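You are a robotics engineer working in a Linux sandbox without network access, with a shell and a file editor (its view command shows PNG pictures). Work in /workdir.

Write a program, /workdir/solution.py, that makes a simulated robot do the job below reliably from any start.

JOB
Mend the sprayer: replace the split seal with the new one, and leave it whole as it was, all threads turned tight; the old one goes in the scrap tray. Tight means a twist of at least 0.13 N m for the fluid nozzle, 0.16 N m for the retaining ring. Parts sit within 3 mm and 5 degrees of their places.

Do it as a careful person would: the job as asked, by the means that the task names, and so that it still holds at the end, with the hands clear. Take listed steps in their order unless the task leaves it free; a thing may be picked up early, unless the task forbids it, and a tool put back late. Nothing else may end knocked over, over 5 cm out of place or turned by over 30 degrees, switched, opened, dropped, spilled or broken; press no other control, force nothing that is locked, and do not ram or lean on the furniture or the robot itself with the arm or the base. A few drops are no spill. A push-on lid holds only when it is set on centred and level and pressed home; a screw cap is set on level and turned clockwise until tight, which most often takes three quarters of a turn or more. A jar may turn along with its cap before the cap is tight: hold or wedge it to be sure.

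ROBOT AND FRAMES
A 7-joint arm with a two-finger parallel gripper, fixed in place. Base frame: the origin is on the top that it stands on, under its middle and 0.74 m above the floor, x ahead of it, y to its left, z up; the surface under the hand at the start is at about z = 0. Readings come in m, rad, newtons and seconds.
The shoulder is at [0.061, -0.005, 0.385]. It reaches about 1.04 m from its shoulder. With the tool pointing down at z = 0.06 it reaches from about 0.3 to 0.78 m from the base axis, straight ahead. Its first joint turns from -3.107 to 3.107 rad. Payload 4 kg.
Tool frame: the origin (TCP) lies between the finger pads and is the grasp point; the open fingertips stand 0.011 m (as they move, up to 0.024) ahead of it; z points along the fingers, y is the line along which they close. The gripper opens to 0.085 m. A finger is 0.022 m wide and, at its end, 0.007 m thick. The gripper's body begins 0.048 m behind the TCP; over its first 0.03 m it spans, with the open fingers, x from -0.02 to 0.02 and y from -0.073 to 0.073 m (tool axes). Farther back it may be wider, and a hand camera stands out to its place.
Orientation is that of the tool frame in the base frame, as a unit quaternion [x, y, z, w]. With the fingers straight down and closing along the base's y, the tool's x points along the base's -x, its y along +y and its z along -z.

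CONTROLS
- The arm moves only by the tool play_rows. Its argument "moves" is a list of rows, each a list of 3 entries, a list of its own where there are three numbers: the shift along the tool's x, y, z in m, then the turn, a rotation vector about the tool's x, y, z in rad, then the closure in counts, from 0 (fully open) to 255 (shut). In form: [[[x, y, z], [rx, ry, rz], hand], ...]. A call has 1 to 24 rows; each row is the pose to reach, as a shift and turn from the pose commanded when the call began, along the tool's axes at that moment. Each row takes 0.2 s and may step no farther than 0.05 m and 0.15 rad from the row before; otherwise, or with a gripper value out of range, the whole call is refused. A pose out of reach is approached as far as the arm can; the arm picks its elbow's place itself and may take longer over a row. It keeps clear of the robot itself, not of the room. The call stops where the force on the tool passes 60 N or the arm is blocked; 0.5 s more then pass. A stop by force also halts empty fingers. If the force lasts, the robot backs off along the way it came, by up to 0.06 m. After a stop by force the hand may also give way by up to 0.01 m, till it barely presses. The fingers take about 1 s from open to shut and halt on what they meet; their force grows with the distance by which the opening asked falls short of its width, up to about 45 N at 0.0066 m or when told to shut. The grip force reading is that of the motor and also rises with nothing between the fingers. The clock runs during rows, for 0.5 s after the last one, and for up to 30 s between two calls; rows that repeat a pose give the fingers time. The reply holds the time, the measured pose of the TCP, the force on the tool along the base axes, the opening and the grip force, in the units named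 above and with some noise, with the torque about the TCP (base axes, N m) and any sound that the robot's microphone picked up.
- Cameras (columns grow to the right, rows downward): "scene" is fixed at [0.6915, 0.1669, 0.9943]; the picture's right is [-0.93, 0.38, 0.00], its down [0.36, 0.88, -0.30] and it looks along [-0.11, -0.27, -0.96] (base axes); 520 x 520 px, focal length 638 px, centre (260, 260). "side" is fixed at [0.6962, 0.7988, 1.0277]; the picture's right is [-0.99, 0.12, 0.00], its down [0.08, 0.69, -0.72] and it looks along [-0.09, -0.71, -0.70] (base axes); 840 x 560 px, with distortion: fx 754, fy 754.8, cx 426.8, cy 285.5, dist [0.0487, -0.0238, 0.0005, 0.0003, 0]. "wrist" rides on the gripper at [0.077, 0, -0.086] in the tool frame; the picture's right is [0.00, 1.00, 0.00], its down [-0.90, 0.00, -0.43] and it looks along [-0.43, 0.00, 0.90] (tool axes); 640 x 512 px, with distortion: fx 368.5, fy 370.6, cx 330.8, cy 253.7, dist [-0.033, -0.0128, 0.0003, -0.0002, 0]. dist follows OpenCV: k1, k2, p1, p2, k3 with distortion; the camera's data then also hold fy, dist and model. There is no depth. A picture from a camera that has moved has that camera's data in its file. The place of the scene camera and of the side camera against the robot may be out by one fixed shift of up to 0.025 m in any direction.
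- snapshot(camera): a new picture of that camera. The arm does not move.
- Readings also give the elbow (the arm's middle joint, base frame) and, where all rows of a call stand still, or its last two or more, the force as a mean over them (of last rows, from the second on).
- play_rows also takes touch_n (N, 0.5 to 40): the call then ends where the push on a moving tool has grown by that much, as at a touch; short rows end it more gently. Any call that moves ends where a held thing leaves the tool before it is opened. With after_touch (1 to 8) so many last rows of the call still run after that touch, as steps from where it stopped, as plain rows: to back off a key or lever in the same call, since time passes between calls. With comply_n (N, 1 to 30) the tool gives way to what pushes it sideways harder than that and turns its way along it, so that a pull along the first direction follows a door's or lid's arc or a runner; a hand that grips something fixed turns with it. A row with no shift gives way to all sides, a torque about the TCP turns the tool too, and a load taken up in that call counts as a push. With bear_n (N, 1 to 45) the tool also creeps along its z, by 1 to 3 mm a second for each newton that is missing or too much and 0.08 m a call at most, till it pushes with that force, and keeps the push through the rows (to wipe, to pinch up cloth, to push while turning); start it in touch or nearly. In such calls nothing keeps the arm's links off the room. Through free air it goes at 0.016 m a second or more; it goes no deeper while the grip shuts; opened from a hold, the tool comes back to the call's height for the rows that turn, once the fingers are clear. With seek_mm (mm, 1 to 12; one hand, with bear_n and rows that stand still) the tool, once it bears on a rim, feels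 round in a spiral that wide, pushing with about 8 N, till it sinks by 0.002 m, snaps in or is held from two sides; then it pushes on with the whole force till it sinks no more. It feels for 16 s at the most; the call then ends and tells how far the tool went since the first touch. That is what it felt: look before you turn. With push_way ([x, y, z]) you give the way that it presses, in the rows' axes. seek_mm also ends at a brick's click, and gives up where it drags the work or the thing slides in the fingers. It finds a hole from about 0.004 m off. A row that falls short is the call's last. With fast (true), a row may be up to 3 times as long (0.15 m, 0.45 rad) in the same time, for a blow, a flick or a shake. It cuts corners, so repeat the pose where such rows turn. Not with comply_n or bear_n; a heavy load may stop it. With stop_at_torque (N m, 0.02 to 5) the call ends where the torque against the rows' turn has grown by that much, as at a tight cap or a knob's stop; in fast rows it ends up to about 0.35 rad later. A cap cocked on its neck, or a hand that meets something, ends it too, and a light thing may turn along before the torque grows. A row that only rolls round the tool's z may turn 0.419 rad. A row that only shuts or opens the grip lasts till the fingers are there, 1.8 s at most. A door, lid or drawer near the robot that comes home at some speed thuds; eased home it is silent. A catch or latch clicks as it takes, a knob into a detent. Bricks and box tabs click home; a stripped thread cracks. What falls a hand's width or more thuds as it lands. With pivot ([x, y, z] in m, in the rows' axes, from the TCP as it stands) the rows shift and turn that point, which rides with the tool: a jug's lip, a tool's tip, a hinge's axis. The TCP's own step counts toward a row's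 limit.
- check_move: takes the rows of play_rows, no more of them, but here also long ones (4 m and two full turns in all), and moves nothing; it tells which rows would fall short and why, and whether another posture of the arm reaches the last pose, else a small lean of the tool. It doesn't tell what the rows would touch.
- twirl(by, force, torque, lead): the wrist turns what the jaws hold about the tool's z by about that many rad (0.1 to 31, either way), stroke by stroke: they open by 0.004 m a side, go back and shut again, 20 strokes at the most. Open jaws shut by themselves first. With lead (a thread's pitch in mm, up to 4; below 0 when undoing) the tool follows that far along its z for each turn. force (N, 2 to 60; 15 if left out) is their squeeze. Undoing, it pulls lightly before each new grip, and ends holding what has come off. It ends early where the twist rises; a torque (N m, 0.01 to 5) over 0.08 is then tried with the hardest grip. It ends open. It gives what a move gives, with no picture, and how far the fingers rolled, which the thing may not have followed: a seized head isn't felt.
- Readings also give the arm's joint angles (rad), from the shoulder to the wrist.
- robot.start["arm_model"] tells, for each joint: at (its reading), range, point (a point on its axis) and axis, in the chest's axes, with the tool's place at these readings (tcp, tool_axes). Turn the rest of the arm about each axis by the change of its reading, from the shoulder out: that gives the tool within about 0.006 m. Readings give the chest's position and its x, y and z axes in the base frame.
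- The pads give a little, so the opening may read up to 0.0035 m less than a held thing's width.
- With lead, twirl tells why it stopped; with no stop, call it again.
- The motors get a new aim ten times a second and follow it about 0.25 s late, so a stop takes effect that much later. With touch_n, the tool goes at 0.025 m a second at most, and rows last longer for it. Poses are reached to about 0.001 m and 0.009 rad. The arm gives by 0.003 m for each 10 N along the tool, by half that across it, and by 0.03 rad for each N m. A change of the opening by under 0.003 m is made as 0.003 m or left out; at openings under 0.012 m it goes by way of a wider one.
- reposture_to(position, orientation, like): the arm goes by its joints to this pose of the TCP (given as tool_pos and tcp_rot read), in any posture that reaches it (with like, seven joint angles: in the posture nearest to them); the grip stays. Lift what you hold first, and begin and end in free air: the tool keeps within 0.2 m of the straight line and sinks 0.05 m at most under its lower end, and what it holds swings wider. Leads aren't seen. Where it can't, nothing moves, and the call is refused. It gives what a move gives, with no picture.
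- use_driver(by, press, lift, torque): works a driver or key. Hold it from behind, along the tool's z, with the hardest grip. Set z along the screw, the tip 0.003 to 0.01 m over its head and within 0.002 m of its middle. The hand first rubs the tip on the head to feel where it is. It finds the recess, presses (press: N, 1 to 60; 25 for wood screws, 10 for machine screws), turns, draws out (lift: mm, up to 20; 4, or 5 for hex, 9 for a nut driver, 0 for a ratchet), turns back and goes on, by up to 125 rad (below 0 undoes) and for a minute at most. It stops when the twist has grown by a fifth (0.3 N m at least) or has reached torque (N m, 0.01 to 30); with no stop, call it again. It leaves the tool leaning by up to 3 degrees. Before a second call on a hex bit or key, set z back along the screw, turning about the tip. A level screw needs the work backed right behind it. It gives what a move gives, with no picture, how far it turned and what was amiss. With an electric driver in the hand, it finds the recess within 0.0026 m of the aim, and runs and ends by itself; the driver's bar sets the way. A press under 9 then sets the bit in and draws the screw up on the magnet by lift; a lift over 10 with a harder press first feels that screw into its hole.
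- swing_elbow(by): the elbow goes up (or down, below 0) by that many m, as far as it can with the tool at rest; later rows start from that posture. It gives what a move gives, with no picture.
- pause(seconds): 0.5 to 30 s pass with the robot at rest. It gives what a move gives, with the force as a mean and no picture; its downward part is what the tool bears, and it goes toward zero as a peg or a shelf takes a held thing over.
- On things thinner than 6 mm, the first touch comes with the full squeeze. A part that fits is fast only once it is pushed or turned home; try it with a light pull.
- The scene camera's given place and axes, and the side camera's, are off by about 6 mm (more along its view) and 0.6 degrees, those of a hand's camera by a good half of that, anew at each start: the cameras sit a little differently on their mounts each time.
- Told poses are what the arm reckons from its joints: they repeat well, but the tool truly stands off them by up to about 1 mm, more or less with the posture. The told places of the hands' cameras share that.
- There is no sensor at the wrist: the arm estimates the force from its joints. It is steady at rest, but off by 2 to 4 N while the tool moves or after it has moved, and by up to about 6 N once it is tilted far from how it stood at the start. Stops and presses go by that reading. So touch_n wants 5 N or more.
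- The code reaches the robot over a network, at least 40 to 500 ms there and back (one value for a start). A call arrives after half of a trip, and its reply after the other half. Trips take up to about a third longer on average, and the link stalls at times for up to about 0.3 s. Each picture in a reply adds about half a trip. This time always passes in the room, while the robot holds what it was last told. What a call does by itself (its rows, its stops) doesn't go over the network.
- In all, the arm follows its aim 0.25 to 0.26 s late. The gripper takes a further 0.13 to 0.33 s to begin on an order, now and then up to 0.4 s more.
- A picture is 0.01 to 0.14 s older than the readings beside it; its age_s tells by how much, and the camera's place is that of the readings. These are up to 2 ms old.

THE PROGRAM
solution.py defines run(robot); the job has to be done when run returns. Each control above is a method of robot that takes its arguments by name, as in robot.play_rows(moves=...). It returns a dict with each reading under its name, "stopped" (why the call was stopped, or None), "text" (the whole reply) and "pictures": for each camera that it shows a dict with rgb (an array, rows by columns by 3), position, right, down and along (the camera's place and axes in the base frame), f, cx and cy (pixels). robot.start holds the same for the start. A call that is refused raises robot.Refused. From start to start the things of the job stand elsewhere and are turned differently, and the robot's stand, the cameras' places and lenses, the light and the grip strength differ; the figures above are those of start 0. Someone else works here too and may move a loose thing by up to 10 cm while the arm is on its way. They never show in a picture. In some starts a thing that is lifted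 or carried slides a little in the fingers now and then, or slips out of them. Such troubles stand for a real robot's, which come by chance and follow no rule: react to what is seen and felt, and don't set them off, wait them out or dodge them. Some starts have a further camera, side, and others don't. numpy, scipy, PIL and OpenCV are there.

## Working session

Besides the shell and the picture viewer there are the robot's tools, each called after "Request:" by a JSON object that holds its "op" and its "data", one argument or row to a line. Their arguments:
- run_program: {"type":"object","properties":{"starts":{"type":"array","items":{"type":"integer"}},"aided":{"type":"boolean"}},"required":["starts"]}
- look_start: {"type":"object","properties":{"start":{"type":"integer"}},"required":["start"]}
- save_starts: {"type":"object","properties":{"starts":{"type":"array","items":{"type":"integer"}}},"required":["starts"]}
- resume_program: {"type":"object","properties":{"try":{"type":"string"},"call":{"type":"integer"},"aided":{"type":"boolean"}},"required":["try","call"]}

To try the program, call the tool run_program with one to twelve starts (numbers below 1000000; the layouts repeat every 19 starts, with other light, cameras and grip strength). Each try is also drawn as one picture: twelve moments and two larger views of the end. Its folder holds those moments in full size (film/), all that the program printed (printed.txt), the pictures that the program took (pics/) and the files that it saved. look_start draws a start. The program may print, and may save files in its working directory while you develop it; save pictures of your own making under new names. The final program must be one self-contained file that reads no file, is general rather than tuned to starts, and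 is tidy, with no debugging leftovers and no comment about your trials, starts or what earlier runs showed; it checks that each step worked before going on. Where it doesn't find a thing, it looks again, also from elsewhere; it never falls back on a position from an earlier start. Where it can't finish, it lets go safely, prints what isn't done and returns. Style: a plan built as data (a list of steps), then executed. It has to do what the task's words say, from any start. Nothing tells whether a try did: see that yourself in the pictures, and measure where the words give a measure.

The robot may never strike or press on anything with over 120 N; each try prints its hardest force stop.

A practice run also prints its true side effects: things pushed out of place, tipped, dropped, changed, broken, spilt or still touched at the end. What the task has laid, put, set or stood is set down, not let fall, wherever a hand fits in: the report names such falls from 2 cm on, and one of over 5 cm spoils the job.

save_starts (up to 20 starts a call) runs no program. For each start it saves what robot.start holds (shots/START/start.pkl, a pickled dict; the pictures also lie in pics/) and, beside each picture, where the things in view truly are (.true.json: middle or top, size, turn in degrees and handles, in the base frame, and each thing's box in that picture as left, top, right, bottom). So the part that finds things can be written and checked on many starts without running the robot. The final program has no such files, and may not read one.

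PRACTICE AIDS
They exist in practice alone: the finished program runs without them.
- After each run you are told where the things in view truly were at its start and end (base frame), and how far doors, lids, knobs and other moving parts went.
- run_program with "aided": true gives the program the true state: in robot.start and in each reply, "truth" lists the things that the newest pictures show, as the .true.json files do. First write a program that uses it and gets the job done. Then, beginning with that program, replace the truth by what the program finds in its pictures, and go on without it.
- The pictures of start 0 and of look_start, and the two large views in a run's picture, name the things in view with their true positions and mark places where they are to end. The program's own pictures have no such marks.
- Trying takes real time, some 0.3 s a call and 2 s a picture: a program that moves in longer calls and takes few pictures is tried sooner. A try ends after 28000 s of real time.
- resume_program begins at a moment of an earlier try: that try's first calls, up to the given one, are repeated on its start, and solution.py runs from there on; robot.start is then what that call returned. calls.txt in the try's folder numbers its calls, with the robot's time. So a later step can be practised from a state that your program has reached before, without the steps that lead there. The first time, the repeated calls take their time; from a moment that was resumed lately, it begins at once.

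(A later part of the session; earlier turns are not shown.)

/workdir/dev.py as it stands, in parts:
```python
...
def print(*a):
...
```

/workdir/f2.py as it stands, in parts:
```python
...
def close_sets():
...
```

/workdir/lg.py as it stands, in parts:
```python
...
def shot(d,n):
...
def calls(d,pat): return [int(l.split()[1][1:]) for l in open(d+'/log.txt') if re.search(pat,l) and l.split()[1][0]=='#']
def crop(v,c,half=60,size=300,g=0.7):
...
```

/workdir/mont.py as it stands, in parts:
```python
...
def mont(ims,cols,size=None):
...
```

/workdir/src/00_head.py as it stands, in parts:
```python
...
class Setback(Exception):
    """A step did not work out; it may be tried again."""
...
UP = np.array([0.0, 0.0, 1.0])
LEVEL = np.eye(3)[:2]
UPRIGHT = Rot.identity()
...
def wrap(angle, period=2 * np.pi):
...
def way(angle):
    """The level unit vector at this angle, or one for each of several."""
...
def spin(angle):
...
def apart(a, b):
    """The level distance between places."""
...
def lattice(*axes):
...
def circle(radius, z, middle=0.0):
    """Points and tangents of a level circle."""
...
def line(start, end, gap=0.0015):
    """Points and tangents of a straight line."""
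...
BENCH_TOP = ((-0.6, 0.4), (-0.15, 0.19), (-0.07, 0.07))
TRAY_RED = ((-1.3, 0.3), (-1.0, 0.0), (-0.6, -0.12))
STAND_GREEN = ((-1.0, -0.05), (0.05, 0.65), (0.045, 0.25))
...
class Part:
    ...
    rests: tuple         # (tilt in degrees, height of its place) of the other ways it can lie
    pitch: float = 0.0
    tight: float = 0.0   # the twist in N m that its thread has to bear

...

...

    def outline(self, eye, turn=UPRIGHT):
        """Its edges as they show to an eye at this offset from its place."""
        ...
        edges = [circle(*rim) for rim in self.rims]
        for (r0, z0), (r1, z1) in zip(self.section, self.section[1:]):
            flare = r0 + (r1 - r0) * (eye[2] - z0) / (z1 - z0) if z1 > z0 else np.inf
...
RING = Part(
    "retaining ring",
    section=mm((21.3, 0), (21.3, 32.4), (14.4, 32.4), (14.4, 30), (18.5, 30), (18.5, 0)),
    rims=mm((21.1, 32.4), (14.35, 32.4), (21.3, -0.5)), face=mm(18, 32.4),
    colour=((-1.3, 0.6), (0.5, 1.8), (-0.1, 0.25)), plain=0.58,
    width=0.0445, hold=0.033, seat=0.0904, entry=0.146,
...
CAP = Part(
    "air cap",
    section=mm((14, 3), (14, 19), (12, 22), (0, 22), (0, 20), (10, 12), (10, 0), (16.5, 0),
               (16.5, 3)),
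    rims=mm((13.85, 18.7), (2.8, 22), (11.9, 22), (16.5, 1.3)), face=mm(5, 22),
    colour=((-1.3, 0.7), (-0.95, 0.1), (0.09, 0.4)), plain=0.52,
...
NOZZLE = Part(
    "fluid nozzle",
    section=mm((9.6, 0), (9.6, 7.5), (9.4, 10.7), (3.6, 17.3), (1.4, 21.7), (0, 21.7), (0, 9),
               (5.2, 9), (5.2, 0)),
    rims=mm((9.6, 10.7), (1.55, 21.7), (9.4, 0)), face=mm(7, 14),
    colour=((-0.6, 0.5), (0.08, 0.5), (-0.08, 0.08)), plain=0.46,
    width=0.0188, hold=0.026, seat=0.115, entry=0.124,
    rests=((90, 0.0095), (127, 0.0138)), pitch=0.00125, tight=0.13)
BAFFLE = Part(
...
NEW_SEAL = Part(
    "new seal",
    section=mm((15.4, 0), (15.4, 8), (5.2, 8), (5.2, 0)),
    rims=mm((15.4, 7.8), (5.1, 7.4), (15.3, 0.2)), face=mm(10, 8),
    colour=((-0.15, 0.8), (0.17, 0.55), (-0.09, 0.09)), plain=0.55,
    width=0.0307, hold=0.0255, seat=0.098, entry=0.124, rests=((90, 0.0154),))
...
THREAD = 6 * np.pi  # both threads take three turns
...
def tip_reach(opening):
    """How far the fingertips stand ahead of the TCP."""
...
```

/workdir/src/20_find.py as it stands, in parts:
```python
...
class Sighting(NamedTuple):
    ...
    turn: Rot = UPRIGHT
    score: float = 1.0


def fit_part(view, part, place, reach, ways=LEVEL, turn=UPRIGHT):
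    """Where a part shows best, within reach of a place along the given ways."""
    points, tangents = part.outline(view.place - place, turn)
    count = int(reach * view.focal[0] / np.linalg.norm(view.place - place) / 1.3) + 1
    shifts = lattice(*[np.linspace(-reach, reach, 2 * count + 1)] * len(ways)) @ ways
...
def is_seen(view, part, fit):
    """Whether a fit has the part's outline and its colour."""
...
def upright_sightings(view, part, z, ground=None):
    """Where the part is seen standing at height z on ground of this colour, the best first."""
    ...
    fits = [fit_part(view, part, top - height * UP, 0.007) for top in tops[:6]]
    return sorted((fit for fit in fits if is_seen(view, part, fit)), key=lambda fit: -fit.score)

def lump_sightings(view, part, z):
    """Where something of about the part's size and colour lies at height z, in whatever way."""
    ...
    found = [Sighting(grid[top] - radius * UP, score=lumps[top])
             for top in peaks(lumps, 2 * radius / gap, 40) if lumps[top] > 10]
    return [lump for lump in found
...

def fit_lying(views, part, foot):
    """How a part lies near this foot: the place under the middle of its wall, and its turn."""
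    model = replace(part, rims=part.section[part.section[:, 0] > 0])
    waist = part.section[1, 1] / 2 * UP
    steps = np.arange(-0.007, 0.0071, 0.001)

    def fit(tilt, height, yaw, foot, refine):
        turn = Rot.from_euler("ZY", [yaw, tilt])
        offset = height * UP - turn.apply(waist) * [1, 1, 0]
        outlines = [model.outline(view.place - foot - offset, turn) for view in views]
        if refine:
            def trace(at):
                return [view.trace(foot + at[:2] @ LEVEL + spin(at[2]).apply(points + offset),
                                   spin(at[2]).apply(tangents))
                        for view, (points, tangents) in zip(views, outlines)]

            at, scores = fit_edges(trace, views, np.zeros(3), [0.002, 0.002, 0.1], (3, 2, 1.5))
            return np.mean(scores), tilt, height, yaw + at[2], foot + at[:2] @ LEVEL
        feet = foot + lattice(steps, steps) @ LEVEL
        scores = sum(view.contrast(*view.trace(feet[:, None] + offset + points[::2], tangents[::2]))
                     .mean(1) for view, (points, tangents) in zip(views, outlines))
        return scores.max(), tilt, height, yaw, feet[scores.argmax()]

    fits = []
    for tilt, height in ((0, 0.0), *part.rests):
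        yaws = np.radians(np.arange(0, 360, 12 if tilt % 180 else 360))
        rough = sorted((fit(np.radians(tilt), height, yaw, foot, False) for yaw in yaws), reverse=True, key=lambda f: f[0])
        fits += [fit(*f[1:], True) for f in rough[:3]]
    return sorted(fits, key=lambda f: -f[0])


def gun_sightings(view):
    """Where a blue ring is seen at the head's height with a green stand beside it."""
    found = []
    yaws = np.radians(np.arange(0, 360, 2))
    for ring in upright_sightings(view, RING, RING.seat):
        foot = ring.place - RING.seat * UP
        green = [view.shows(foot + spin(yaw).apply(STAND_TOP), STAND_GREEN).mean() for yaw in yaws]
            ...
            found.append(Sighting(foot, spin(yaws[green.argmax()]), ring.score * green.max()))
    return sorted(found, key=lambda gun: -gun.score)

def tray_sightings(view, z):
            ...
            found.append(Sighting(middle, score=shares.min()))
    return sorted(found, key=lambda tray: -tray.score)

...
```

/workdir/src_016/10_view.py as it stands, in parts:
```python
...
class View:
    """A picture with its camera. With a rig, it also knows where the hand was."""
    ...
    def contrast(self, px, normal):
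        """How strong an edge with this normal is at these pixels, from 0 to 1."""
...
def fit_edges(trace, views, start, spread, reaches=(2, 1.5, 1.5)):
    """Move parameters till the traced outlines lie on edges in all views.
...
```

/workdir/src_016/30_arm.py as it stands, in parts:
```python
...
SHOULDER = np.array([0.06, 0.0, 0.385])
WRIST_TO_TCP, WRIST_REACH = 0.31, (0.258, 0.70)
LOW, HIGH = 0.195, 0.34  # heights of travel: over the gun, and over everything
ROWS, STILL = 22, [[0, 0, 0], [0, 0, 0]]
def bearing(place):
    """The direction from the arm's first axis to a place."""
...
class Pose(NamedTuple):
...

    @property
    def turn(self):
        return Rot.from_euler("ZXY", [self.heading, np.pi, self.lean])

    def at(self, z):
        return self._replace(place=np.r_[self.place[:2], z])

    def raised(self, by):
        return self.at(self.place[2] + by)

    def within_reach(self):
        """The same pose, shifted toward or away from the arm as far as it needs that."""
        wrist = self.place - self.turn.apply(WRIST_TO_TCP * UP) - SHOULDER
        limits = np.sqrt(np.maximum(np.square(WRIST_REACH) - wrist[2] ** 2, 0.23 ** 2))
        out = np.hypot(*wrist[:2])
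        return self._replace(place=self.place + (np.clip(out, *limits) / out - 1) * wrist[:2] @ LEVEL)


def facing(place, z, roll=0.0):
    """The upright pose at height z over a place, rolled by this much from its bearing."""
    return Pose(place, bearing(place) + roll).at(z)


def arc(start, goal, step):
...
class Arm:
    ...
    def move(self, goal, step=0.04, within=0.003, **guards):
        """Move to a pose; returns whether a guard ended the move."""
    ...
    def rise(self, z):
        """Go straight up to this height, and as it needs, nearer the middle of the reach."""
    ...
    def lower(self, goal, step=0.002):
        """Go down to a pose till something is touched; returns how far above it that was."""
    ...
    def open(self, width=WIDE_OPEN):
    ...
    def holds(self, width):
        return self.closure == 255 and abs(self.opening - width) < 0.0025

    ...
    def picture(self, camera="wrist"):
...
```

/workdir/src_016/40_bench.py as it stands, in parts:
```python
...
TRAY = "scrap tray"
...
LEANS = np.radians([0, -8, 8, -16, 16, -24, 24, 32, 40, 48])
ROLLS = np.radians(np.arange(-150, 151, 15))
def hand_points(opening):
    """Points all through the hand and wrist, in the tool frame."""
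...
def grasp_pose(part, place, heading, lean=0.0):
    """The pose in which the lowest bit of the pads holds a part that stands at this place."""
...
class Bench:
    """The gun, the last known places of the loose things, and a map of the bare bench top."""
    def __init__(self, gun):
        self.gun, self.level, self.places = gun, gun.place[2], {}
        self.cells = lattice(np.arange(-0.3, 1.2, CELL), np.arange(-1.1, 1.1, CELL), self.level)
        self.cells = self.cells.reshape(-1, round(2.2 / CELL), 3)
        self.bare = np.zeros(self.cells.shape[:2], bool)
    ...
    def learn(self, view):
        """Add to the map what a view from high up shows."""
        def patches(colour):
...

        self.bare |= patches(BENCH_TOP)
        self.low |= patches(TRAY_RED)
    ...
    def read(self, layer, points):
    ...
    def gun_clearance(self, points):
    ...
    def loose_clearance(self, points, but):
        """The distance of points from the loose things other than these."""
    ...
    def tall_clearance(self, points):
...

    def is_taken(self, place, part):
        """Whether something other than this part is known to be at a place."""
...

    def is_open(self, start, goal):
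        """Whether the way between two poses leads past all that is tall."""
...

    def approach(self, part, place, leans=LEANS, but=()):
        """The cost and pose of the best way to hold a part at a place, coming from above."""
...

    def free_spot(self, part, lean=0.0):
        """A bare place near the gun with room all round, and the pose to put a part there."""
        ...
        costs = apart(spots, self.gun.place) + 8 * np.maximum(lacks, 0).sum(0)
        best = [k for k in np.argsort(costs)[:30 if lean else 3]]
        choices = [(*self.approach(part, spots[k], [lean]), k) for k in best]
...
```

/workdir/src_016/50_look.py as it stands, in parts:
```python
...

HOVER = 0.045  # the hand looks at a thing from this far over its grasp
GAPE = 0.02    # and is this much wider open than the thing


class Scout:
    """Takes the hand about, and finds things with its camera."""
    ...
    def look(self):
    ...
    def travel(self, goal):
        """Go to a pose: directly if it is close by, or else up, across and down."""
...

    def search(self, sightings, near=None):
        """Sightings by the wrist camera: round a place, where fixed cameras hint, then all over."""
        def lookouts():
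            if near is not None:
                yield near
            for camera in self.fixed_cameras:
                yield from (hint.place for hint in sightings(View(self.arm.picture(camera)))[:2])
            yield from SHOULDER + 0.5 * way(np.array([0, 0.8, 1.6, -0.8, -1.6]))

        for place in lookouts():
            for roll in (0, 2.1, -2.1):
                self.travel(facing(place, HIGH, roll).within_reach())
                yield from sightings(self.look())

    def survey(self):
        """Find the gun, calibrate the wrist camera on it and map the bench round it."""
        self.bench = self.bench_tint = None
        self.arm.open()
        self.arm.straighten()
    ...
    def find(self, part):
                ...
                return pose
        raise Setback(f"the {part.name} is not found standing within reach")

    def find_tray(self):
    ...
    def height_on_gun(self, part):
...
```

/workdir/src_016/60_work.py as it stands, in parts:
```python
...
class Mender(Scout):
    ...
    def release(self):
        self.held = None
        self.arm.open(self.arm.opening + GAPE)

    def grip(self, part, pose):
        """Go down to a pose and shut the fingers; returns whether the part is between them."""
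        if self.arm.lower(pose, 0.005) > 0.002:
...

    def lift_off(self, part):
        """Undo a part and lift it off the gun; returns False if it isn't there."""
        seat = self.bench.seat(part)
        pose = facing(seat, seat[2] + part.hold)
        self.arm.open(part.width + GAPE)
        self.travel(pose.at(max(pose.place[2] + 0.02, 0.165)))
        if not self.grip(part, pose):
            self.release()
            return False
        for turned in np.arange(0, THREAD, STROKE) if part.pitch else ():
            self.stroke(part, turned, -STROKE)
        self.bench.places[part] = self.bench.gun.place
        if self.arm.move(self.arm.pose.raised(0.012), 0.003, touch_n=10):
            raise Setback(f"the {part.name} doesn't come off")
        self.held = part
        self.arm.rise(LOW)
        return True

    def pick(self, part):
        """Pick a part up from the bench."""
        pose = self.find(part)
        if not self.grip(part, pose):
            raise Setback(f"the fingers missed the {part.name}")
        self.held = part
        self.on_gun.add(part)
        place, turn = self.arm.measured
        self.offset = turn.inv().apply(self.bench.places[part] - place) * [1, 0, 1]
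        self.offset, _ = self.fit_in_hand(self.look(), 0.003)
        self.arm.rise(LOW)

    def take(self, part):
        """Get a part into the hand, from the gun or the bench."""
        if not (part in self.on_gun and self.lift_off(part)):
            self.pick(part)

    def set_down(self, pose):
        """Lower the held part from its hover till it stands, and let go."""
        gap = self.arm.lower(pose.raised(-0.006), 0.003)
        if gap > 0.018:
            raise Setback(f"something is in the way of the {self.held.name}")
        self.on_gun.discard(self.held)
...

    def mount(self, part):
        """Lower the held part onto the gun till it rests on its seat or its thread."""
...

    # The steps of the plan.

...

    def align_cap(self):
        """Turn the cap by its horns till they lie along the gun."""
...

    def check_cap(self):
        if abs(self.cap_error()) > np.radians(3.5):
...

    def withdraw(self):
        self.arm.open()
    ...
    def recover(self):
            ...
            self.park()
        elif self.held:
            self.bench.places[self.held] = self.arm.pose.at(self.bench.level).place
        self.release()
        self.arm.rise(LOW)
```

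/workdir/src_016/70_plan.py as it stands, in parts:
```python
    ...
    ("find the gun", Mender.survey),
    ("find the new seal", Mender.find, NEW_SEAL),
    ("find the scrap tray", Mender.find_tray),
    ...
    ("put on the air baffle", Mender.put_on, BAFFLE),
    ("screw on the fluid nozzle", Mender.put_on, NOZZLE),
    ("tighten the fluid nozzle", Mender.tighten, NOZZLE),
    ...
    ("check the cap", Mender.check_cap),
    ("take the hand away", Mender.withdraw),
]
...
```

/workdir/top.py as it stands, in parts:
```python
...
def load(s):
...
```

View /workdir/v/f1.png

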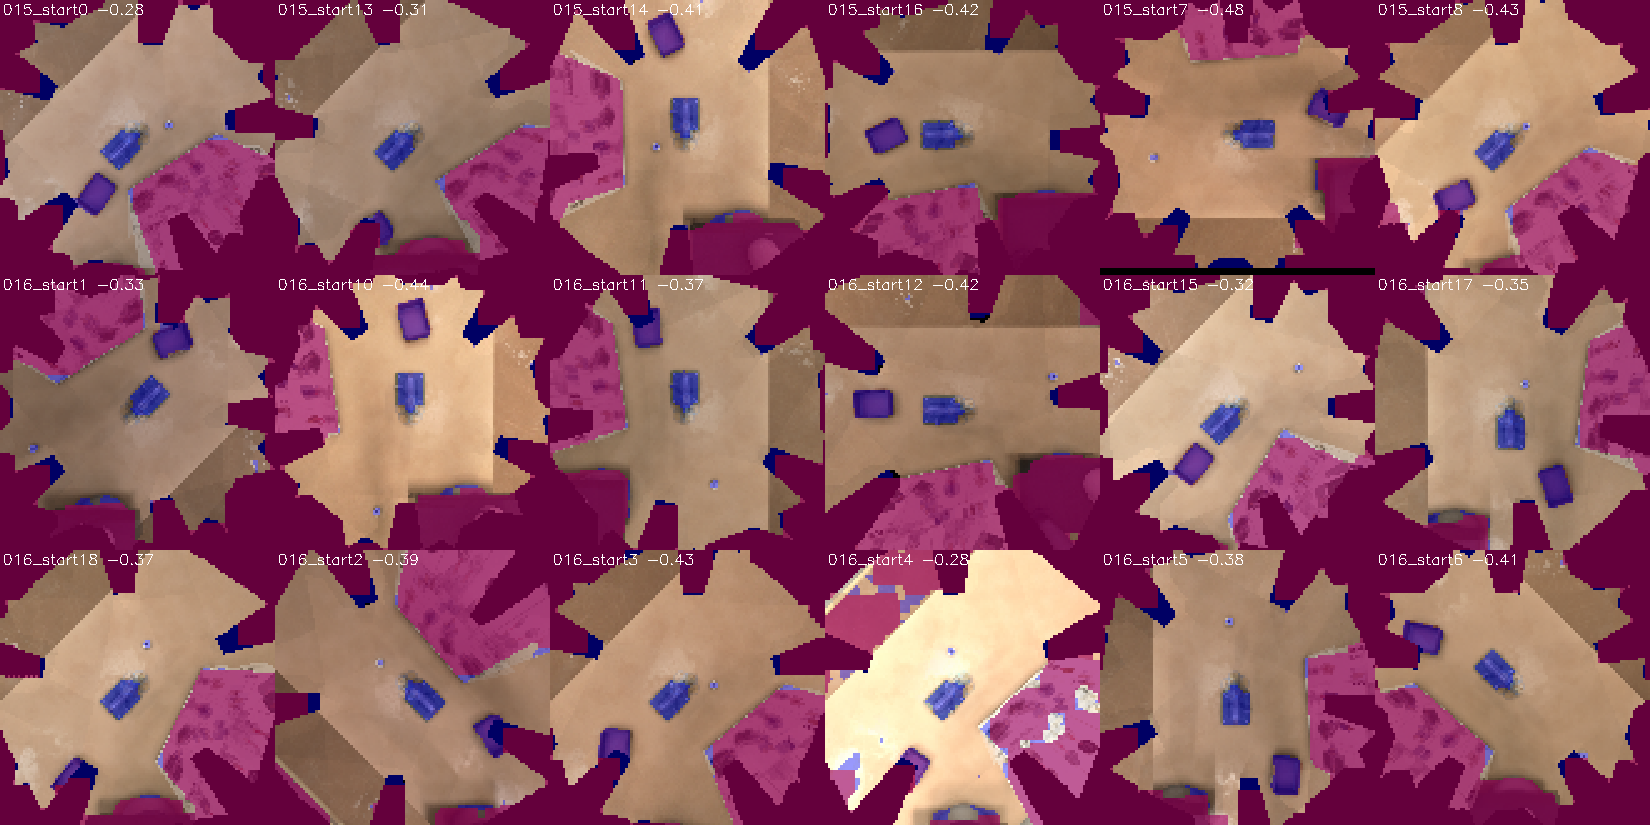

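```bash
cd /workdir && python - <<'E'
def sub(p,a,b,cnt=1):
    s=open(p).read(); assert s.count(a)>=1,(p,a); open(p,'w').write(s.replace(a,b) if cnt==0 else s.replace(a,b,cnt))
def between(p,a,b,new):
    s=open(p).read(); i=s.index(a); j=s.index(b,i) if b else len(s); open(p,'w').write(s[:i]+new+s[j:])

sub('src/00_head.py',"TRAY_RED = ","SURELY_BENCH = ((-0.6, 0.4), (-0.15, 0.11), (-0.07, 0.07))\nTRAY_RED = ")

# ---- finding
p='src/20_find.py'
sub(p,"if lumps[top] > 10]","if lumps[top] > 20]")
between(p,"def fit_lying","def gun_sightings",'''def fit_lying(views, part, foot):
    """How a part lies near a place; the sighting's place is under the middle of its wall."""
    model = replace(part, rims=part.section[part.section[:, 0] > 0])
    steps = np.arange(-0.008, 0.0081, 0.001)
    feet = foot + lattice(steps, steps) @ LEVEL

    def outlines(turn, height):
        offset = height * UP - turn.apply(part.section[1, 1] / 2 * UP) * [1, 1, 0]
        shown = [model.outline(view.place - foot - offset, turn) for view in views]
        return [(view, points + offset, tangents) for view, (points, tangents) in zip(views, shown)]

    def rough(turn, height):
        scores = sum(view.contrast(*view.trace(feet[:, None] + points[::2], tangents[::2])).mean(1)
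                     for view, points, tangents in outlines(turn, height))
        return Sighting(feet[scores.argmax()], turn, scores.max())

    def fine(fit, height):
        edges = outlines(fit.turn, height)

        def trace(at):
            place, turn = fit.place + at[:2] @ LEVEL, spin(at[2])
            return [view.trace(place + turn.apply(points), turn.apply(tangents))
                    for view, points, tangents in edges]

        at, scores = fit_edges(trace, views, np.zeros(3), [0.002, 0.002, 0.1], (3, 2, 1.5))
        doubt = 0.06 * (height == 0)  # plain circles fit a little on anything
        return Sighting(fit.place + at[:2] @ LEVEL, spin(at[2]) * fit.turn, np.mean(scores) - doubt)

    fits = []
    for tilt, height in ((0, 0.0), *part.rests):
        turns = [Rot.from_euler("ZY", [yaw, tilt], degrees=True)
                 for yaw in range(0, 360, 12 if tilt % 180 else 360)]
        fits += [fine(fit, height) for fit in best_first(rough(turn, height) for turn in turns)[:3]]
    return best_first(fits)[0]


''')
sub(p,'''    score: float = 1.0

''','''    score: float = 1.0


def best_first(sightings):
    return sorted(sightings, key=lambda sighting: -sighting.score)

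''')
sub(p,"return sorted((fit for fit in fits if is_seen(view, part, fit)), key=lambda fit: -fit.score)","return best_first(fit for fit in fits if is_seen(view, part, fit))")
sub(p,"return sorted(found, key=lambda gun: -gun.score)","return best_first(found)")
sub(p,"return sorted(found, key=lambda tray: -tray.score)","return best_first(found)")

# ---- arm
p='src/30_arm.py'
sub(p,"WRIST_TO_TCP, WRIST_REACH = 0.31, (0.258, 0.70)\n","UPPER_ARM, FOREARM, WRIST_TO_TCP = 0.421, 0.314, 0.31\nWRIST_REACH, WRIST_BEND = (0.258, 0.70), 1.95\n")
between(p,"    def within_reach","def facing",'''    @property
    def wrist(self):
        """The wrist's place, from the shoulder."""
        return self.place - self.turn.apply(WRIST_TO_TCP * UP) - SHOULDER

    def within_reach(self):
        """The same pose, shifted toward or away from the arm as far as it needs that."""
        wrist = self.wrist
        limits = np.sqrt(np.maximum(np.square(WRIST_REACH) - wrist[2] ** 2, 0.23 ** 2))
        share = np.clip(np.hypot(*wrist[:2]), *limits) / np.hypot(*wrist[:2])
        return self._replace(place=self.place + (share - 1) * wrist[:2] @ LEVEL)

    def is_in_reach(self):
        if apart(self.within_reach().place, self.place) > 1e-6:
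            return False
        wrist, span = self.wrist, np.linalg.norm(self.wrist)
        slope = np.arcsin(wrist[2] / span) - np.arccos(
            (span ** 2 + FOREARM ** 2 - UPPER_ARM ** 2) / (2 * span * FOREARM))
        forearm = way(bearing(wrist + SHOULDER)) * np.cos(slope) + UP * np.sin(slope)
        return forearm @ self.turn.apply(UP) > np.cos(WRIST_BEND)


''')
sub(p,"abs(self.opening - width) < 0.0025","abs(self.opening - width) < 0.006")

# ---- bench
p='src/40_bench.py'
sub(p,"ROLLS = ","LEAN_RANGE = (-0.7, 1.0)  # beyond it the camera or the wrist meets the bench\nROLLS = ")
sub(p,"self.bare |= patches(BENCH_TOP)","self.bare |= patches(SURELY_BENCH)")
between(p,"    def is_taken","    def is_open",'''    def is_taken(self, points, part):
        """Whether something other than this part is known to be at any of these points."""
        others = self.loose_clearance(points, but=(part, TRAY))
        return np.minimum(self.gun_clearance(points), others).min() < 0.005

    def lookout(self, place):
        """The nearest place round which the open hand has room, beside the gun and tall things."""
        free = self.cells[(self.to_tall > 0.12) & (self.gun_clearance(self.cells) > 0.09)]
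        return min(free, key=lambda cell: apart(cell, place), default=self.gun.place)

''')
between(p,"    def approach","    def free_spot",'''    def grasps(self, part, place, leans, rolls, but=()):
        """The cost and pose of each way that there is to hold a part at a place, from above."""
        points = hand_points(part.width + GAPE)
        for lean, roll in itertools.product(leans, rolls):
            pose = grasp_pose(part, place, bearing(place) + roll, lean)
            if pose.is_in_reach() and pose.at(LOW).is_in_reach():
                hand = pose.place + pose.turn.apply(points)
                to_gun, to_tall = self.gun_clearance(hand).min(), self.tall_clearance(hand).min()
                gap = min(to_gun, self.loose_clearance(hand, (part, *but)).min())
                cramp = max(0.015 - gap, 0) + 0.2 * max(0.03 - to_tall, 0)
                awkward = 0.1 * abs(roll) + (0.5 + abs(lean) * (1 + abs(roll))) * (lean != 0)
                if to_gun > 0 and to_tall > -0.03:
                    yield 150 * cramp + awkward, pose

    def approach(self, part, place, leans=LEANS, but=()):
        """The cost and pose of the best way to hold a part that stands at a place."""
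        return min(self.grasps(part, place, leans, ROLLS, but), key=lambda choice: choice[0],
                   default=(np.inf, None))

    def righting(self, part, lie):
        """The pose to grip a lying part in, and the lean in which it is then most upright."""
        axis, choices = lie.turn.apply(UP), []
        rolls = wrap(np.arctan2(axis[1], axis[0]) - bearing(lie.place) + np.array([0, np.pi]))
        rolls = ROLLS if axis[2] < -0.99 else rolls[abs(rolls) < 2.7]
        for cost, pose in self.grasps(part, lie.place, np.linspace(*LEAN_RANGE, 18), rolls):
            upright = pose.lean + np.arctan2(axis @ way(pose.heading), axis[2])
            lean = np.clip(upright, *LEAN_RANGE)
            choices.append((cost + 6 * abs(upright - lean), pose, lean))
        if not choices:
            raise Setback(f"the hand can't get at the fallen {part.name}")
        return min(choices, key=lambda choice: choice[0])[1:]

''')
sub(p,"best = [k for k in np.argsort(costs)[:30 if lean else 3]]","best = np.argsort(costs)[:240:4] if lean else np.argsort(costs)[:3]")
sub(p,"LEANS = ","HOVER = 0.045  # the hand looks at a thing from this far over its grasp\nGAPE = 0.02    # and is this much wider open than the thing\nLEANS = ")
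sub(p,"        self.gun, self.level, self.places = gun, gun.place[2], {}\n","        self.gun, self.level, self.places = gun, gun.place[2], {}\n        self.fallen = set()  # the parts of which it isn't known where and how they lie\n")

# ---- looking
p='src/50_look.py'
between(p,"HOVER = ","class Scout","")
between(p,"    def search","    def survey",'''    def search(self, sightings, near=None):
        """Sightings by the wrist camera: round a place, where fixed cameras hint, then all over."""
        def places():
            if near is not None:
                yield near
            for camera in self.fixed_cameras:
                yield from (hint.place for hint in sightings(View(self.arm.picture(camera)))[:2])
            if self.bench:
                yield from self.bench.gun.place + 0.3 * way(np.arange(0, 2 * np.pi, 1.3))
            else:
                yield self.arm.robot.start["tool_pos"]

        for place, roll in ((place, roll) for place in places() for roll in (0, 2.1, -2.1)):
            lookout = self.bench.lookout(place) if self.bench else place
            self.travel(facing(np.array(lookout), HIGH, roll).within_reach())
            yield from sightings(self.look())

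''')
sub(p,'''        raise Setback(f"the {part.name} is not found standing within reach")
''','''        self.bench.fallen.add(part)
        raise Setback(f"the {part.name} is not found standing within reach")

    def lumps(self, view, part):
        """The lumps in a view that lie on the bench and aren't known to be something else."""
        return [lump for lump in lump_sightings(view, part, self.bench.level)
                if self.bench.read(self.bench.to_tall, lump.place) > 0
                and not self.bench.is_taken(np.linspace(lump.place, view.place, 60)[2:], part)]

    def examine(self, part, place):
        """How a part lies near this place, by three close views; None if it isn't there."""
        views = []
        for roll in (2.1, 0, -2.1):
            self.travel(facing(self.bench.lookout(place), 0.125, roll).within_reach())
            views.append(self.look())
        lumps = [lump.place for view in views for lump in self.lumps(view, part)
                 if apart(lump.place, place) < 0.03]
        lie = lumps and fit_lying(views, part, np.median(lumps, 0))
        return lie if lie and lie.score > 0.72 * part.plain else None

    def find_fallen(self, part):
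        """Find a part on the bench in whatever way it lies."""
        self.arm.open()
        tried = []
        for lump in self.search(lambda view: self.lumps(view, part), self.bench.places.get(part)):
            if sum(apart(lump.place, place) < 0.015 for place in tried) < 2:
                tried.append(lump.place)
                lie = self.examine(part, lump.place)
                if lie:
                    self.bench.places[part] = lie.place
                    return lie
        raise Setback(f"the {part.name} is nowhere to be seen")
''')

# ---- work
p='src/60_work.py'
between(p,"    def lift_off","    def mount",'''    def lift_off(self, part):
        """Undo a part and lift it off the gun; returns False if it isn't there."""
        if part not in self.on_gun:
            return False
        seat = self.bench.seat(part)
        pose = facing(seat, seat[2] + part.hold)
        self.arm.open(part.width + GAPE)
        self.travel(pose.at(max(pose.place[2] + 0.02, 0.165)))
        if self.grip(part, pose):
            for turned in np.arange(0, THREAD, STROKE) if part.pitch else ():
                self.stroke(part, turned, -STROKE)
            if self.arm.move(self.arm.pose.raised(0.012), 0.003, touch_n=10):
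                raise Setback(f"the {part.name} doesn't come off")
            self.held = part
            self.bench.fallen.discard(part)
        else:
            self.release()
            self.bench.fallen.add(part)
        self.on_gun.discard(part)
        self.arm.rise(LOW)
        return self.held is not None

    def stand_up(self, part):
        """If a part has fallen, find it and turn it over till it stands."""
        for _ in range(5):
            if part not in self.bench.fallen:
                return
            lie = self.find_fallen(part)
            if lie.turn.apply(UP)[2] > 0.99:
                self.bench.fallen.discard(part)
                return
            pose, lean = self.bench.righting(part, lie)
            self.arm.open(part.width + 1.5 * GAPE)
            self.travel(pose.raised(HOVER))
            self.grasp(part, pose)
            self.arm.rise(LOW)
            self.park(lean)
        raise Setback(f"the {part.name} doesn't stand up")

    def grasp(self, part, pose):
        if not self.grip(part, pose):
            raise Setback(f"the fingers missed the {part.name}")
        self.held = part

    def pick(self, part):
        """Pick a part up from the bench."""
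        self.grasp(part, self.locate(part))
        place, turn = self.arm.measured
        self.offset = turn.inv().apply(self.bench.places[part] - place) * [1, 0, 1]
        self.offset, _ = self.fit_in_hand(self.look(), 0.003)
        self.arm.rise(LOW)

    def set_down(self, pose):
        """Lower the held part from its hover till it stands, and let go."""
        if self.arm.lower(pose.raised(-0.006), 0.003) > 0.035:
            raise Setback(f"something is in the way of the {self.held.name}")
        self.release()
        self.arm.move(pose.raised(HOVER), 0.025)

    def park(self, lean=None):
        """Put the held part on a free spot of the bench, with the hand in this lean or as it is."""
        part, lean = self.held, self.arm.pose.lean if lean is None else lean
        spot, pose = self.bench.free_spot(part, lean if abs(lean) > 0.05 else 0.0)
        self.bench.places[part] = spot
        self.travel(pose.raised(HOVER))
        self.set_down(pose)
        view = self.look()
        fit = fit_part(view, part, spot, 0.004)
        if is_seen(view, part, fit):
            self.bench.places[part] = fit.place
        else:
            self.bench.fallen.add(part)

''')
sub(p,'''                self.held = None
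                return
            if attempt''','''                self.held = None
                self.on_gun.add(part)
                del self.bench.places[part]
                return
            if attempt''')
between(p,"    # The steps of the plan.","    def align_cap",'''    def screw_tight(self, part):
        """Run the mounted part down its thread, and turn it till it has twice borne its twist."""
        self.arm.move(self.arm.pose.raised(0.0005))
        self.arm.roll(STROKE / 2, part.pitch)
        for left in np.arange(THREAD - STROKE / 2, STROKE, -STROKE):
            if self.stroke(part, left, STROKE, stop_at_torque=0.4):
                break
        borne = 0
        for _ in range(24):
            self.stroke(part, STROKE / 2, STROKE / 2)
            twist = self.arm.reading["torque"][2]
            self.arm.open(part.width + 0.008)
            borne += twist - self.arm.reading["torque"][2] > part.tight + 0.02
            if borne == 2:
                return
        raise Setback(f"the {part.name} doesn't get tight")

    def lies_in_tray(self, part):
        view = self.look()
        return bool(upright_sightings(view, part, self.bench.places[TRAY][2], TRAY_RED))

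    # The steps of the plan.

    def locate(self, part):
        self.stand_up(part)
        return self.find(part)

    def take_off(self, part):
        if self.lift_off(part):
            self.park()
        self.stand_up(part)

    def scrap(self, part):
        if not self.lift_off(part):
            self.find_tray()
            self.travel(facing(self.bench.places[TRAY], LOW).within_reach())
            if self.lies_in_tray(part):
                return
            self.pick(part)
        for _ in range(3):
            place = self.bench.places[TRAY]
            _, pose = self.bench.approach(part, place, but=(TRAY,))
            if pose is None:
                raise Setback("the scrap tray is out of reach")
            self.travel(pose.at(0.11))
            if self.look().share(circle(0.04, 0.003, place)[0], TRAY_RED) > 0.72:
                break
            self.find_tray()
        else:
            raise Setback("the scrap tray is not where it seemed")
        self.bench.places[part] = place
        self.arm.move(pose.raised(HOVER), 0.025)
        self.set_down(pose)
        if not self.lies_in_tray(part):
            raise Setback(f"the {part.name} doesn't show in the tray")

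    def put_on(self, part):
        self.take_off(part)
        self.pick(part)
        while abs(self.arm.pose.lean) > 0.05:
            self.park()
            self.pick(part)
        self.mount(part)
        if part.pitch:
            self.screw_tight(part)
        self.release()
        if self.height_on_gun(part) > 0.002:
            raise Setback(f"the {part.name} doesn't sit on its seat")

''')
between(p,"    def check_cap","    def withdraw",'''    def close_head(self):
        """Screw the ring on over the cap, whose horns have to stay along the gun."""
        self.take_off(RING)
        self.align_cap()
        self.put_on(RING)
        if abs(self.cap_error()) > np.radians(3.5):
            raise Setback("the cap has turned with the ring")

''')
sub(p,'''        elif self.held:
            self.bench.places[self.held] = self.arm.pose.at(self.bench.level).place
''','''        elif self.held:
            self.bench.places[self.held] = self.arm.pose.at(self.bench.level).place
            self.bench.fallen.add(self.held)
            if apart(self.arm.pose.place, self.bench.gun.place) < 0.04:
                self.on_gun.add(self.held)
''')
p='src/70_plan.py'
sub(p,"Mender.find, NEW_SEAL","Mender.locate, NEW_SEAL")
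between(p,'    ("screw on the fluid','    ("take the hand away", Mender.withdraw),','''    ("screw the fluid nozzle on tight", Mender.put_on, NOZZLE),
    ("put on the air cap", Mender.put_on, CAP),
    ("line up the cap and screw the retaining ring on tight", Mender.close_head),
''')
E
python - <<'E'
import pickle,glob,json,numpy as np
for k in range(19):
    s=pickle.load(open('/workdir/shots/%d/start.pkl'%k,'rb')); T=json.load(open(glob.glob('/workdir/shots/%d/pics/*scene.true.json'%k)[0]))
    T=T if isinstance(T,list) else T.get('things',T)
    g=[t for t in T if t['name']=='air cap']
    print(k,s['tool_pos'],g and g[0]['centre'],g and round(float(np.linalg.norm(np.subtract(s['tool_pos'],g[0]['centre'])[:2])),2))
E
cat > f6.py <<'E'
from f2 import *
for d,name,n,cl in close_sets():
    part=PARTS[name]; v=shot(d,n); t=v.T.get(name)
    if t is None or t['centre'][2]<0 or name not in('fluid nozzle','air cap'): continue
    c=np.array(t['centre'])
    S=Scout.__new__(Scout); B=S.bench=Bench(v.gun)
    n0=calls(d,'GUN')[0]; ps=sorted(int(os.path.basename(p)[1:5]) for p in glob.glob(d+'/p*.pkl'))
    for p in [p for p in ps if p<=n0][-8:]+[n]: B.learn(shot(d,p))
    B.places={PARTS[k]:np.array(x['centre'])*[1,1,0] for k,x in v.T.items() if k in PARTS and k!=name and x['centre'][2]<0.03}
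    ls=S.lumps(v,part); ds=[apart(l.place,c) for l in ls]; k=int(np.argmin(ds)) if ls else -1
    out='%s %-14s t%3d y%4d | high n%d rank %d d %.1f s %.0f others %s'%(d[-7:],name,t['tilt'],t['yaw'],len(ls),k,1000*ds[k] if ls else -1,ls[k].score if ls else 0,[int(l.score) for j,l in enumerate(ls) if j!=k][:3])
    if len(cl)==3:
        vs=[shot(d,x) for x in cl]
        near=[l.place for w in vs for l in S.lumps(w,part) if apart(l.place,c)<0.03]
        if near:
            b=fit_lying(vs,part,np.median(near,0)); ax=b.turn.apply(UP)
            out+=' | close %d -> t%3.0f y%4d s%.2f'%(len(near),np.degrees(np.arccos(ax[2])),np.degrees(np.arctan2(ax[1],ax[0])),b.score)
            if ax[2]<0.9:
                try: pose,lean=B.righting(part,b); sp,p2=B.free_spot(part,lean); out+=' roll %.1f lean %.1f -> %.1f roll %.1f r %.2f'%(pose.heading-bearing(pose.place),pose.lean,lean,p2.heading-bearing(p2.place),apart(sp,SHOULDER))
                except Setback as e: out+=' '+str(e)
    print(out,flush=True)
E
python f6.py
```

```text
0 [0.5203, -0.1573, 0.3782] [0.619, -0.088, 0.13] 0.12
1 [0.4951, 0.2366, 0.3508] [0.442, -0.124, 0.13] 0.36
2 [0.427, -0.1711, 0.4131] [0.583, 0.265, 0.13] 0.46
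3 [0.5073, 0.0134, 0.3976] [0.654, -0.053, 0.13] 0.16
4 [0.3429, 0.4217, 0.3285] [0.583, 0.018, 0.13] 0.47
5 [0.2081, -0.41, 0.3374] [0.5, -0.225, 0.13] 0.35
6 [0.4001, -0.2265, 0.4292] [0.477, 0.018, 0.13] 0.26
7 [0.3214, 0.3294, 0.3945] [0.225, 0.5, 0.13] 0.2
8 [0.4572, -0.1717, 0.3463] [0.583, 0.018, 0.13] 0.23
9 [0.4855, 0.2444, 0.3751] [0.583, 0.265, 0.13] 0.1
10 [0.4571, -0.1041, 0.3808] [0.4, 0.225, 0.13] 0.33
11 [0.4743, -0.2647, 0.3631] [0.35, -0.325, 0.13] 0.14
12 [0.1611, 0.4308, 0.346] [0.275, 0.4, 0.13] 0.12
13 [0.4571, 0.1707, 0.3445] [0.513, 0.089, 0.13] 0.1
14 [0.4549, -0.0676, 0.4245] [0.4, 0.225, 0.13] 0.3
15 [0.3404, -0.3095, 0.388] [0.619, -0.159, 0.13] 0.32
16 [0.4496, 0.0981, 0.4315] [0.325, 0.35, 0.13] 0.28
17 [0.1785, -0.4237, 0.3647] [0.5, -0.225, 0.13] 0.38
18 [0.4844, -0.2463, 0.3243] [0.548, 0.053, 0.13] 0.31
_start1 fluid nozzle   t127 y-156 | high n1 rank 0 d 1.4 s 39 others [] | close 3 -> t127 y 124 s0.55 roll -0.3 lean 0.7 -> -0.7 roll 0.0 r 0.47
_start1 air cap        t  0 y -51 | high n1 rank 0 d 0.8 s 46 others [] | close 3 -> t  0 y   0 s0.60
_start1 air cap        t 99 y-140 | high n0 rank -1 d -1.0 s 0 others []
_start4 fluid nozzle   t 90 y  69 | high n7 rank 0 d 4.6 s 44 others [37, 31, 30] | close 3 -> t 90 y  85 s0.38 roll -1.5 lean 0.3 -> -0.7 roll 0.0 r 0.38
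_start4 fluid nozzle   t 90 y  79 | high n6 rank 0 d 6.1 s 41 others [31, 28, 24] | close 3 -> t 90 y 170 s0.44 roll 0.0 lean 0.0 -> -0.7 roll 0.0 r 0.38
_start4 air cap        t 99 y  57 | high n4 rank 1 d 4.6 s 30 others [35, 23, 21]
_start4 fluid nozzle   t  0 y  61 | high n5 rank 2 d 137.3 s 31 others [37, 32, 25] | close 3 -> t  0 y   0 s0.49
_start5 fluid nozzle   t  0 y 120 | high n4 rank 0 d 2.6 s 35 others [29, 29, 21] | close 3 -> t  0 y   0 s0.54
_start5 air cap        t 99 y  -6 | high n1 rank 0 d 6.8 s 47 others [] | close 3 -> t 99 y 176 s0.59 roll 0.1 lean 1.0 -> -0.7 roll -0.0 r 0.48
_start5 fluid nozzle   t 90 y  72 | high n4 rank 0 d 6.4 s 43 others [32, 27, 26] | close 3 -> t 90 y 160 s0.46 roll -0.1 lean 0.9 -> -0.7 roll -0.0 r 0.37
_start5 air cap        t180 y  -8 | high n1 rank 0 d 11.8 s 25 others []
_start5 fluid nozzle   t127 y  54 | high n3 rank 0 d 7.9 s 44 others [27, 26] | close 3 -> t127 y 171 s0.52 roll 0.1 lean 0.9 -> -0.7 roll 0.0 r 0.43
_start6 fluid nozzle   t  0 y -55 | high n3 rank 0 d 3.0 s 40 others [25, 20] | close 3 -> t  0 y   0 s0.48
_start6 air cap        t 99 y -80 | high n0 rank -1 d -1.0 s 0 others []
_start6 fluid nozzle   t127 y-146 | high n5 rank 0 d 6.8 s 40 others [37, 24, 22] | close 3 -> t127 y 165 s0.53 roll 0.0 lean 0.6 -> -0.7 roll 0.0 r 0.44
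_start6 fluid nozzle   t127 y-154 | high n4 rank 0 d 7.7 s 44 others [39, 23, 23] | close 3 -> t127 y -19 s0.54 roll -0.1 lean -0.4 -> 1.0 roll 0.0 r 0.59
start10 fluid nozzle   t 90 y -34 | high n1 rank 0 d 6.0 s 34 others [] | close 3 -> t 90 y-125 s0.47 roll -0.0 lean 0.5 -> -0.7 roll 0.0 r 0.47
start10 air cap        t 99 y  57 | high n1 rank 0 d 3.6 s 41 others [] | close 3 -> t 99 y -33 s0.54 the hand can't get at the fallen air cap
start10 fluid nozzle   t127 y -26 | high n5 rank 4 d 77.6 s 21 others [25, 24, 22] | close 3 -> t127 y-140 s0.59 roll -0.2 lean 0.5 -> -0.7 roll -0.5 r 0.40
start10 air cap        t  0 y 162 | high n1 rank 0 d 6.7 s 52 others [] | close 3 -> t  0 y   0 s0.67
start11 fluid nozzle   t 90 y-144 | high n3 rank 0 d 2.6 s 43 others [32, 23]
start11 air cap        t  0 y -89 | high n1 rank 0 d 2.5 s 49 others [] | close 3 -> t  0 y   0 s0.59
start11 air cap        t  0 y -19 | high n1 rank 0 d 3.2 s 48 others [] | close 3 -> t  0 y   0 s0.59
```

```bash
cd /workdir && python - <<'E'
exec(open('/dev/stdin').read()) if 0 else None
def sub(p,a,b):
    s=open(p).read(); assert a in s,(p,a); open(p,'w').write(s.replace(a,b,1))
sub('src/00_head.py',"    pitch: float = 0.0\n","    ribs: int = 0        # how many show on its outer wall\n    pitch: float = 0.0\n")
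sub('src/00_head.py',"(127, 0.0138)), pitch","(127, 0.0138)), ribs=24, pitch")
sub('src/00_head.py',"def outline(self, eye, turn=UPRIGHT):","def outline(self, eye, turn=UPRIGHT, ribs=0):")
sub('src/00_head.py',"        for (r0, z0), (r1, z1) in zip","        edges += [line(*(r * way(2 * np.pi * k / ribs) + z * UP for r, z in self.section[:2]))\n                  for k in range(ribs)]\n        for (r0, z0), (r1, z1) in zip")
sub('src/20_find.py',"model.outline(view.place - foot - offset, turn)","model.outline(view.place - foot - offset, turn, part.ribs)")
sub('src/40_bench.py',"        for cost, pose in self.grasps(part, lie.place, np.linspace(*LEAN_RANGE, 18), rolls):","        place = lie.place + (part.width / 2 - 0.006 + tip_reach(part.width) - part.hold) * UP\n        for cost, pose in self.grasps(part, place, np.linspace(*LEAN_RANGE, 18), rolls):")
sub('src/40_bench.py',"if to_gun > 0 and","if to_gun > -0.003 and")
s=open('f6.py').read()
s=s.replace("for d,name","ims=[]\nfor d,name",1).replace("    if len(cl)==3:","    ims+=[cv2.putText(crop(v,l.place+0.01*UP,40,160),'%s %d'%(d[-2:],l.score),(2,14),0,0.5,(0,0,255),1) for l in ls if apart(l.place,c)>0.02]\n    if len(cl)==3:",1)+"cv2.imwrite('v/f1.png',mont(ims,9))\n"
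open('f6.py','w').write(s)
E
python f6.py | grep "nozzle\|t 99" | cut -c1-32,70-
```

```text
_start1 fluid nozzle   t127 y-15[] | close 3 -> t127 y 121 s0.50 roll -0.3 lean 0.7 -> -0.7 roll 0.0 r 0.47
_start1 air cap        t 99 y-14 []
_start4 fluid nozzle   t 90 y  6[37, 31, 30] | close 3 -> t 90 y -20 s0.44 roll -0.2 lean -0.6 -> 1.0 roll 0.0 r 0.56
_start4 fluid nozzle   t 90 y  7[31, 28, 24] | close 3 -> t 90 y 171 s0.47 roll 0.0 lean 0.0 -> -0.7 roll 0.0 r 0.38
_start4 air cap        t 99 y  5[35, 23, 21]
_start4 fluid nozzle   t  0 y  6s [37, 32, 25] | close 3 -> t  0 y   0 s0.43
_start5 fluid nozzle   t  0 y 12[29, 29, 21] | close 3 -> t  0 y   0 s0.47
_start5 air cap        t 99 y  -[] | close 3 -> t 99 y 176 s0.59 roll 0.1 lean 1.0 -> -0.7 roll -0.0 r 0.48
_start5 fluid nozzle   t 90 y  7[32, 27, 26] | close 3 -> t 90 y 160 s0.47 roll -0.1 lean 0.9 -> -0.7 roll -0.0 r 0.37
_start5 fluid nozzle   t127 y  5[27, 26] | close 3 -> t127 y 166 s0.49 roll -0.0 lean 0.9 -> -0.7 roll 0.0 r 0.43
_start6 fluid nozzle   t  0 y -5[25, 20] | close 3 -> t127 y  81 s0.42 roll 1.8 lean -0.3 -> 1.0 roll 0.3 r 0.59
_start6 air cap        t 99 y -8 []
_start6 fluid nozzle   t127 y-14[37, 24, 22] | close 3 -> t127 y 166 s0.47 roll 0.0 lean 0.4 -> -0.7 roll 0.0 r 0.44
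_start6 fluid nozzle   t127 y-15[39, 23, 23] | close 3 -> t127 y -17 s0.52 roll -0.0 lean -0.4 -> 1.0 roll 0.0 r 0.59
start10 fluid nozzle   t 90 y -3[] | close 3 -> t 90 y-125 s0.49 roll -0.0 lean 0.5 -> -0.7 roll 0.0 r 0.47
start10 air cap        t 99 y  5[] | close 3 -> t 99 y -33 s0.54 roll 2.2 lean 1.0 -> -0.7 roll 0.0 r 0.35
start10 fluid nozzle   t127 y -2 [25, 24, 22] | close 3 -> t127 y-141 s0.52 roll -0.3 lean 0.5 -> -0.7 roll -0.5 r 0.40
start11 fluid nozzle   t 90 y-14[32, 23]
```

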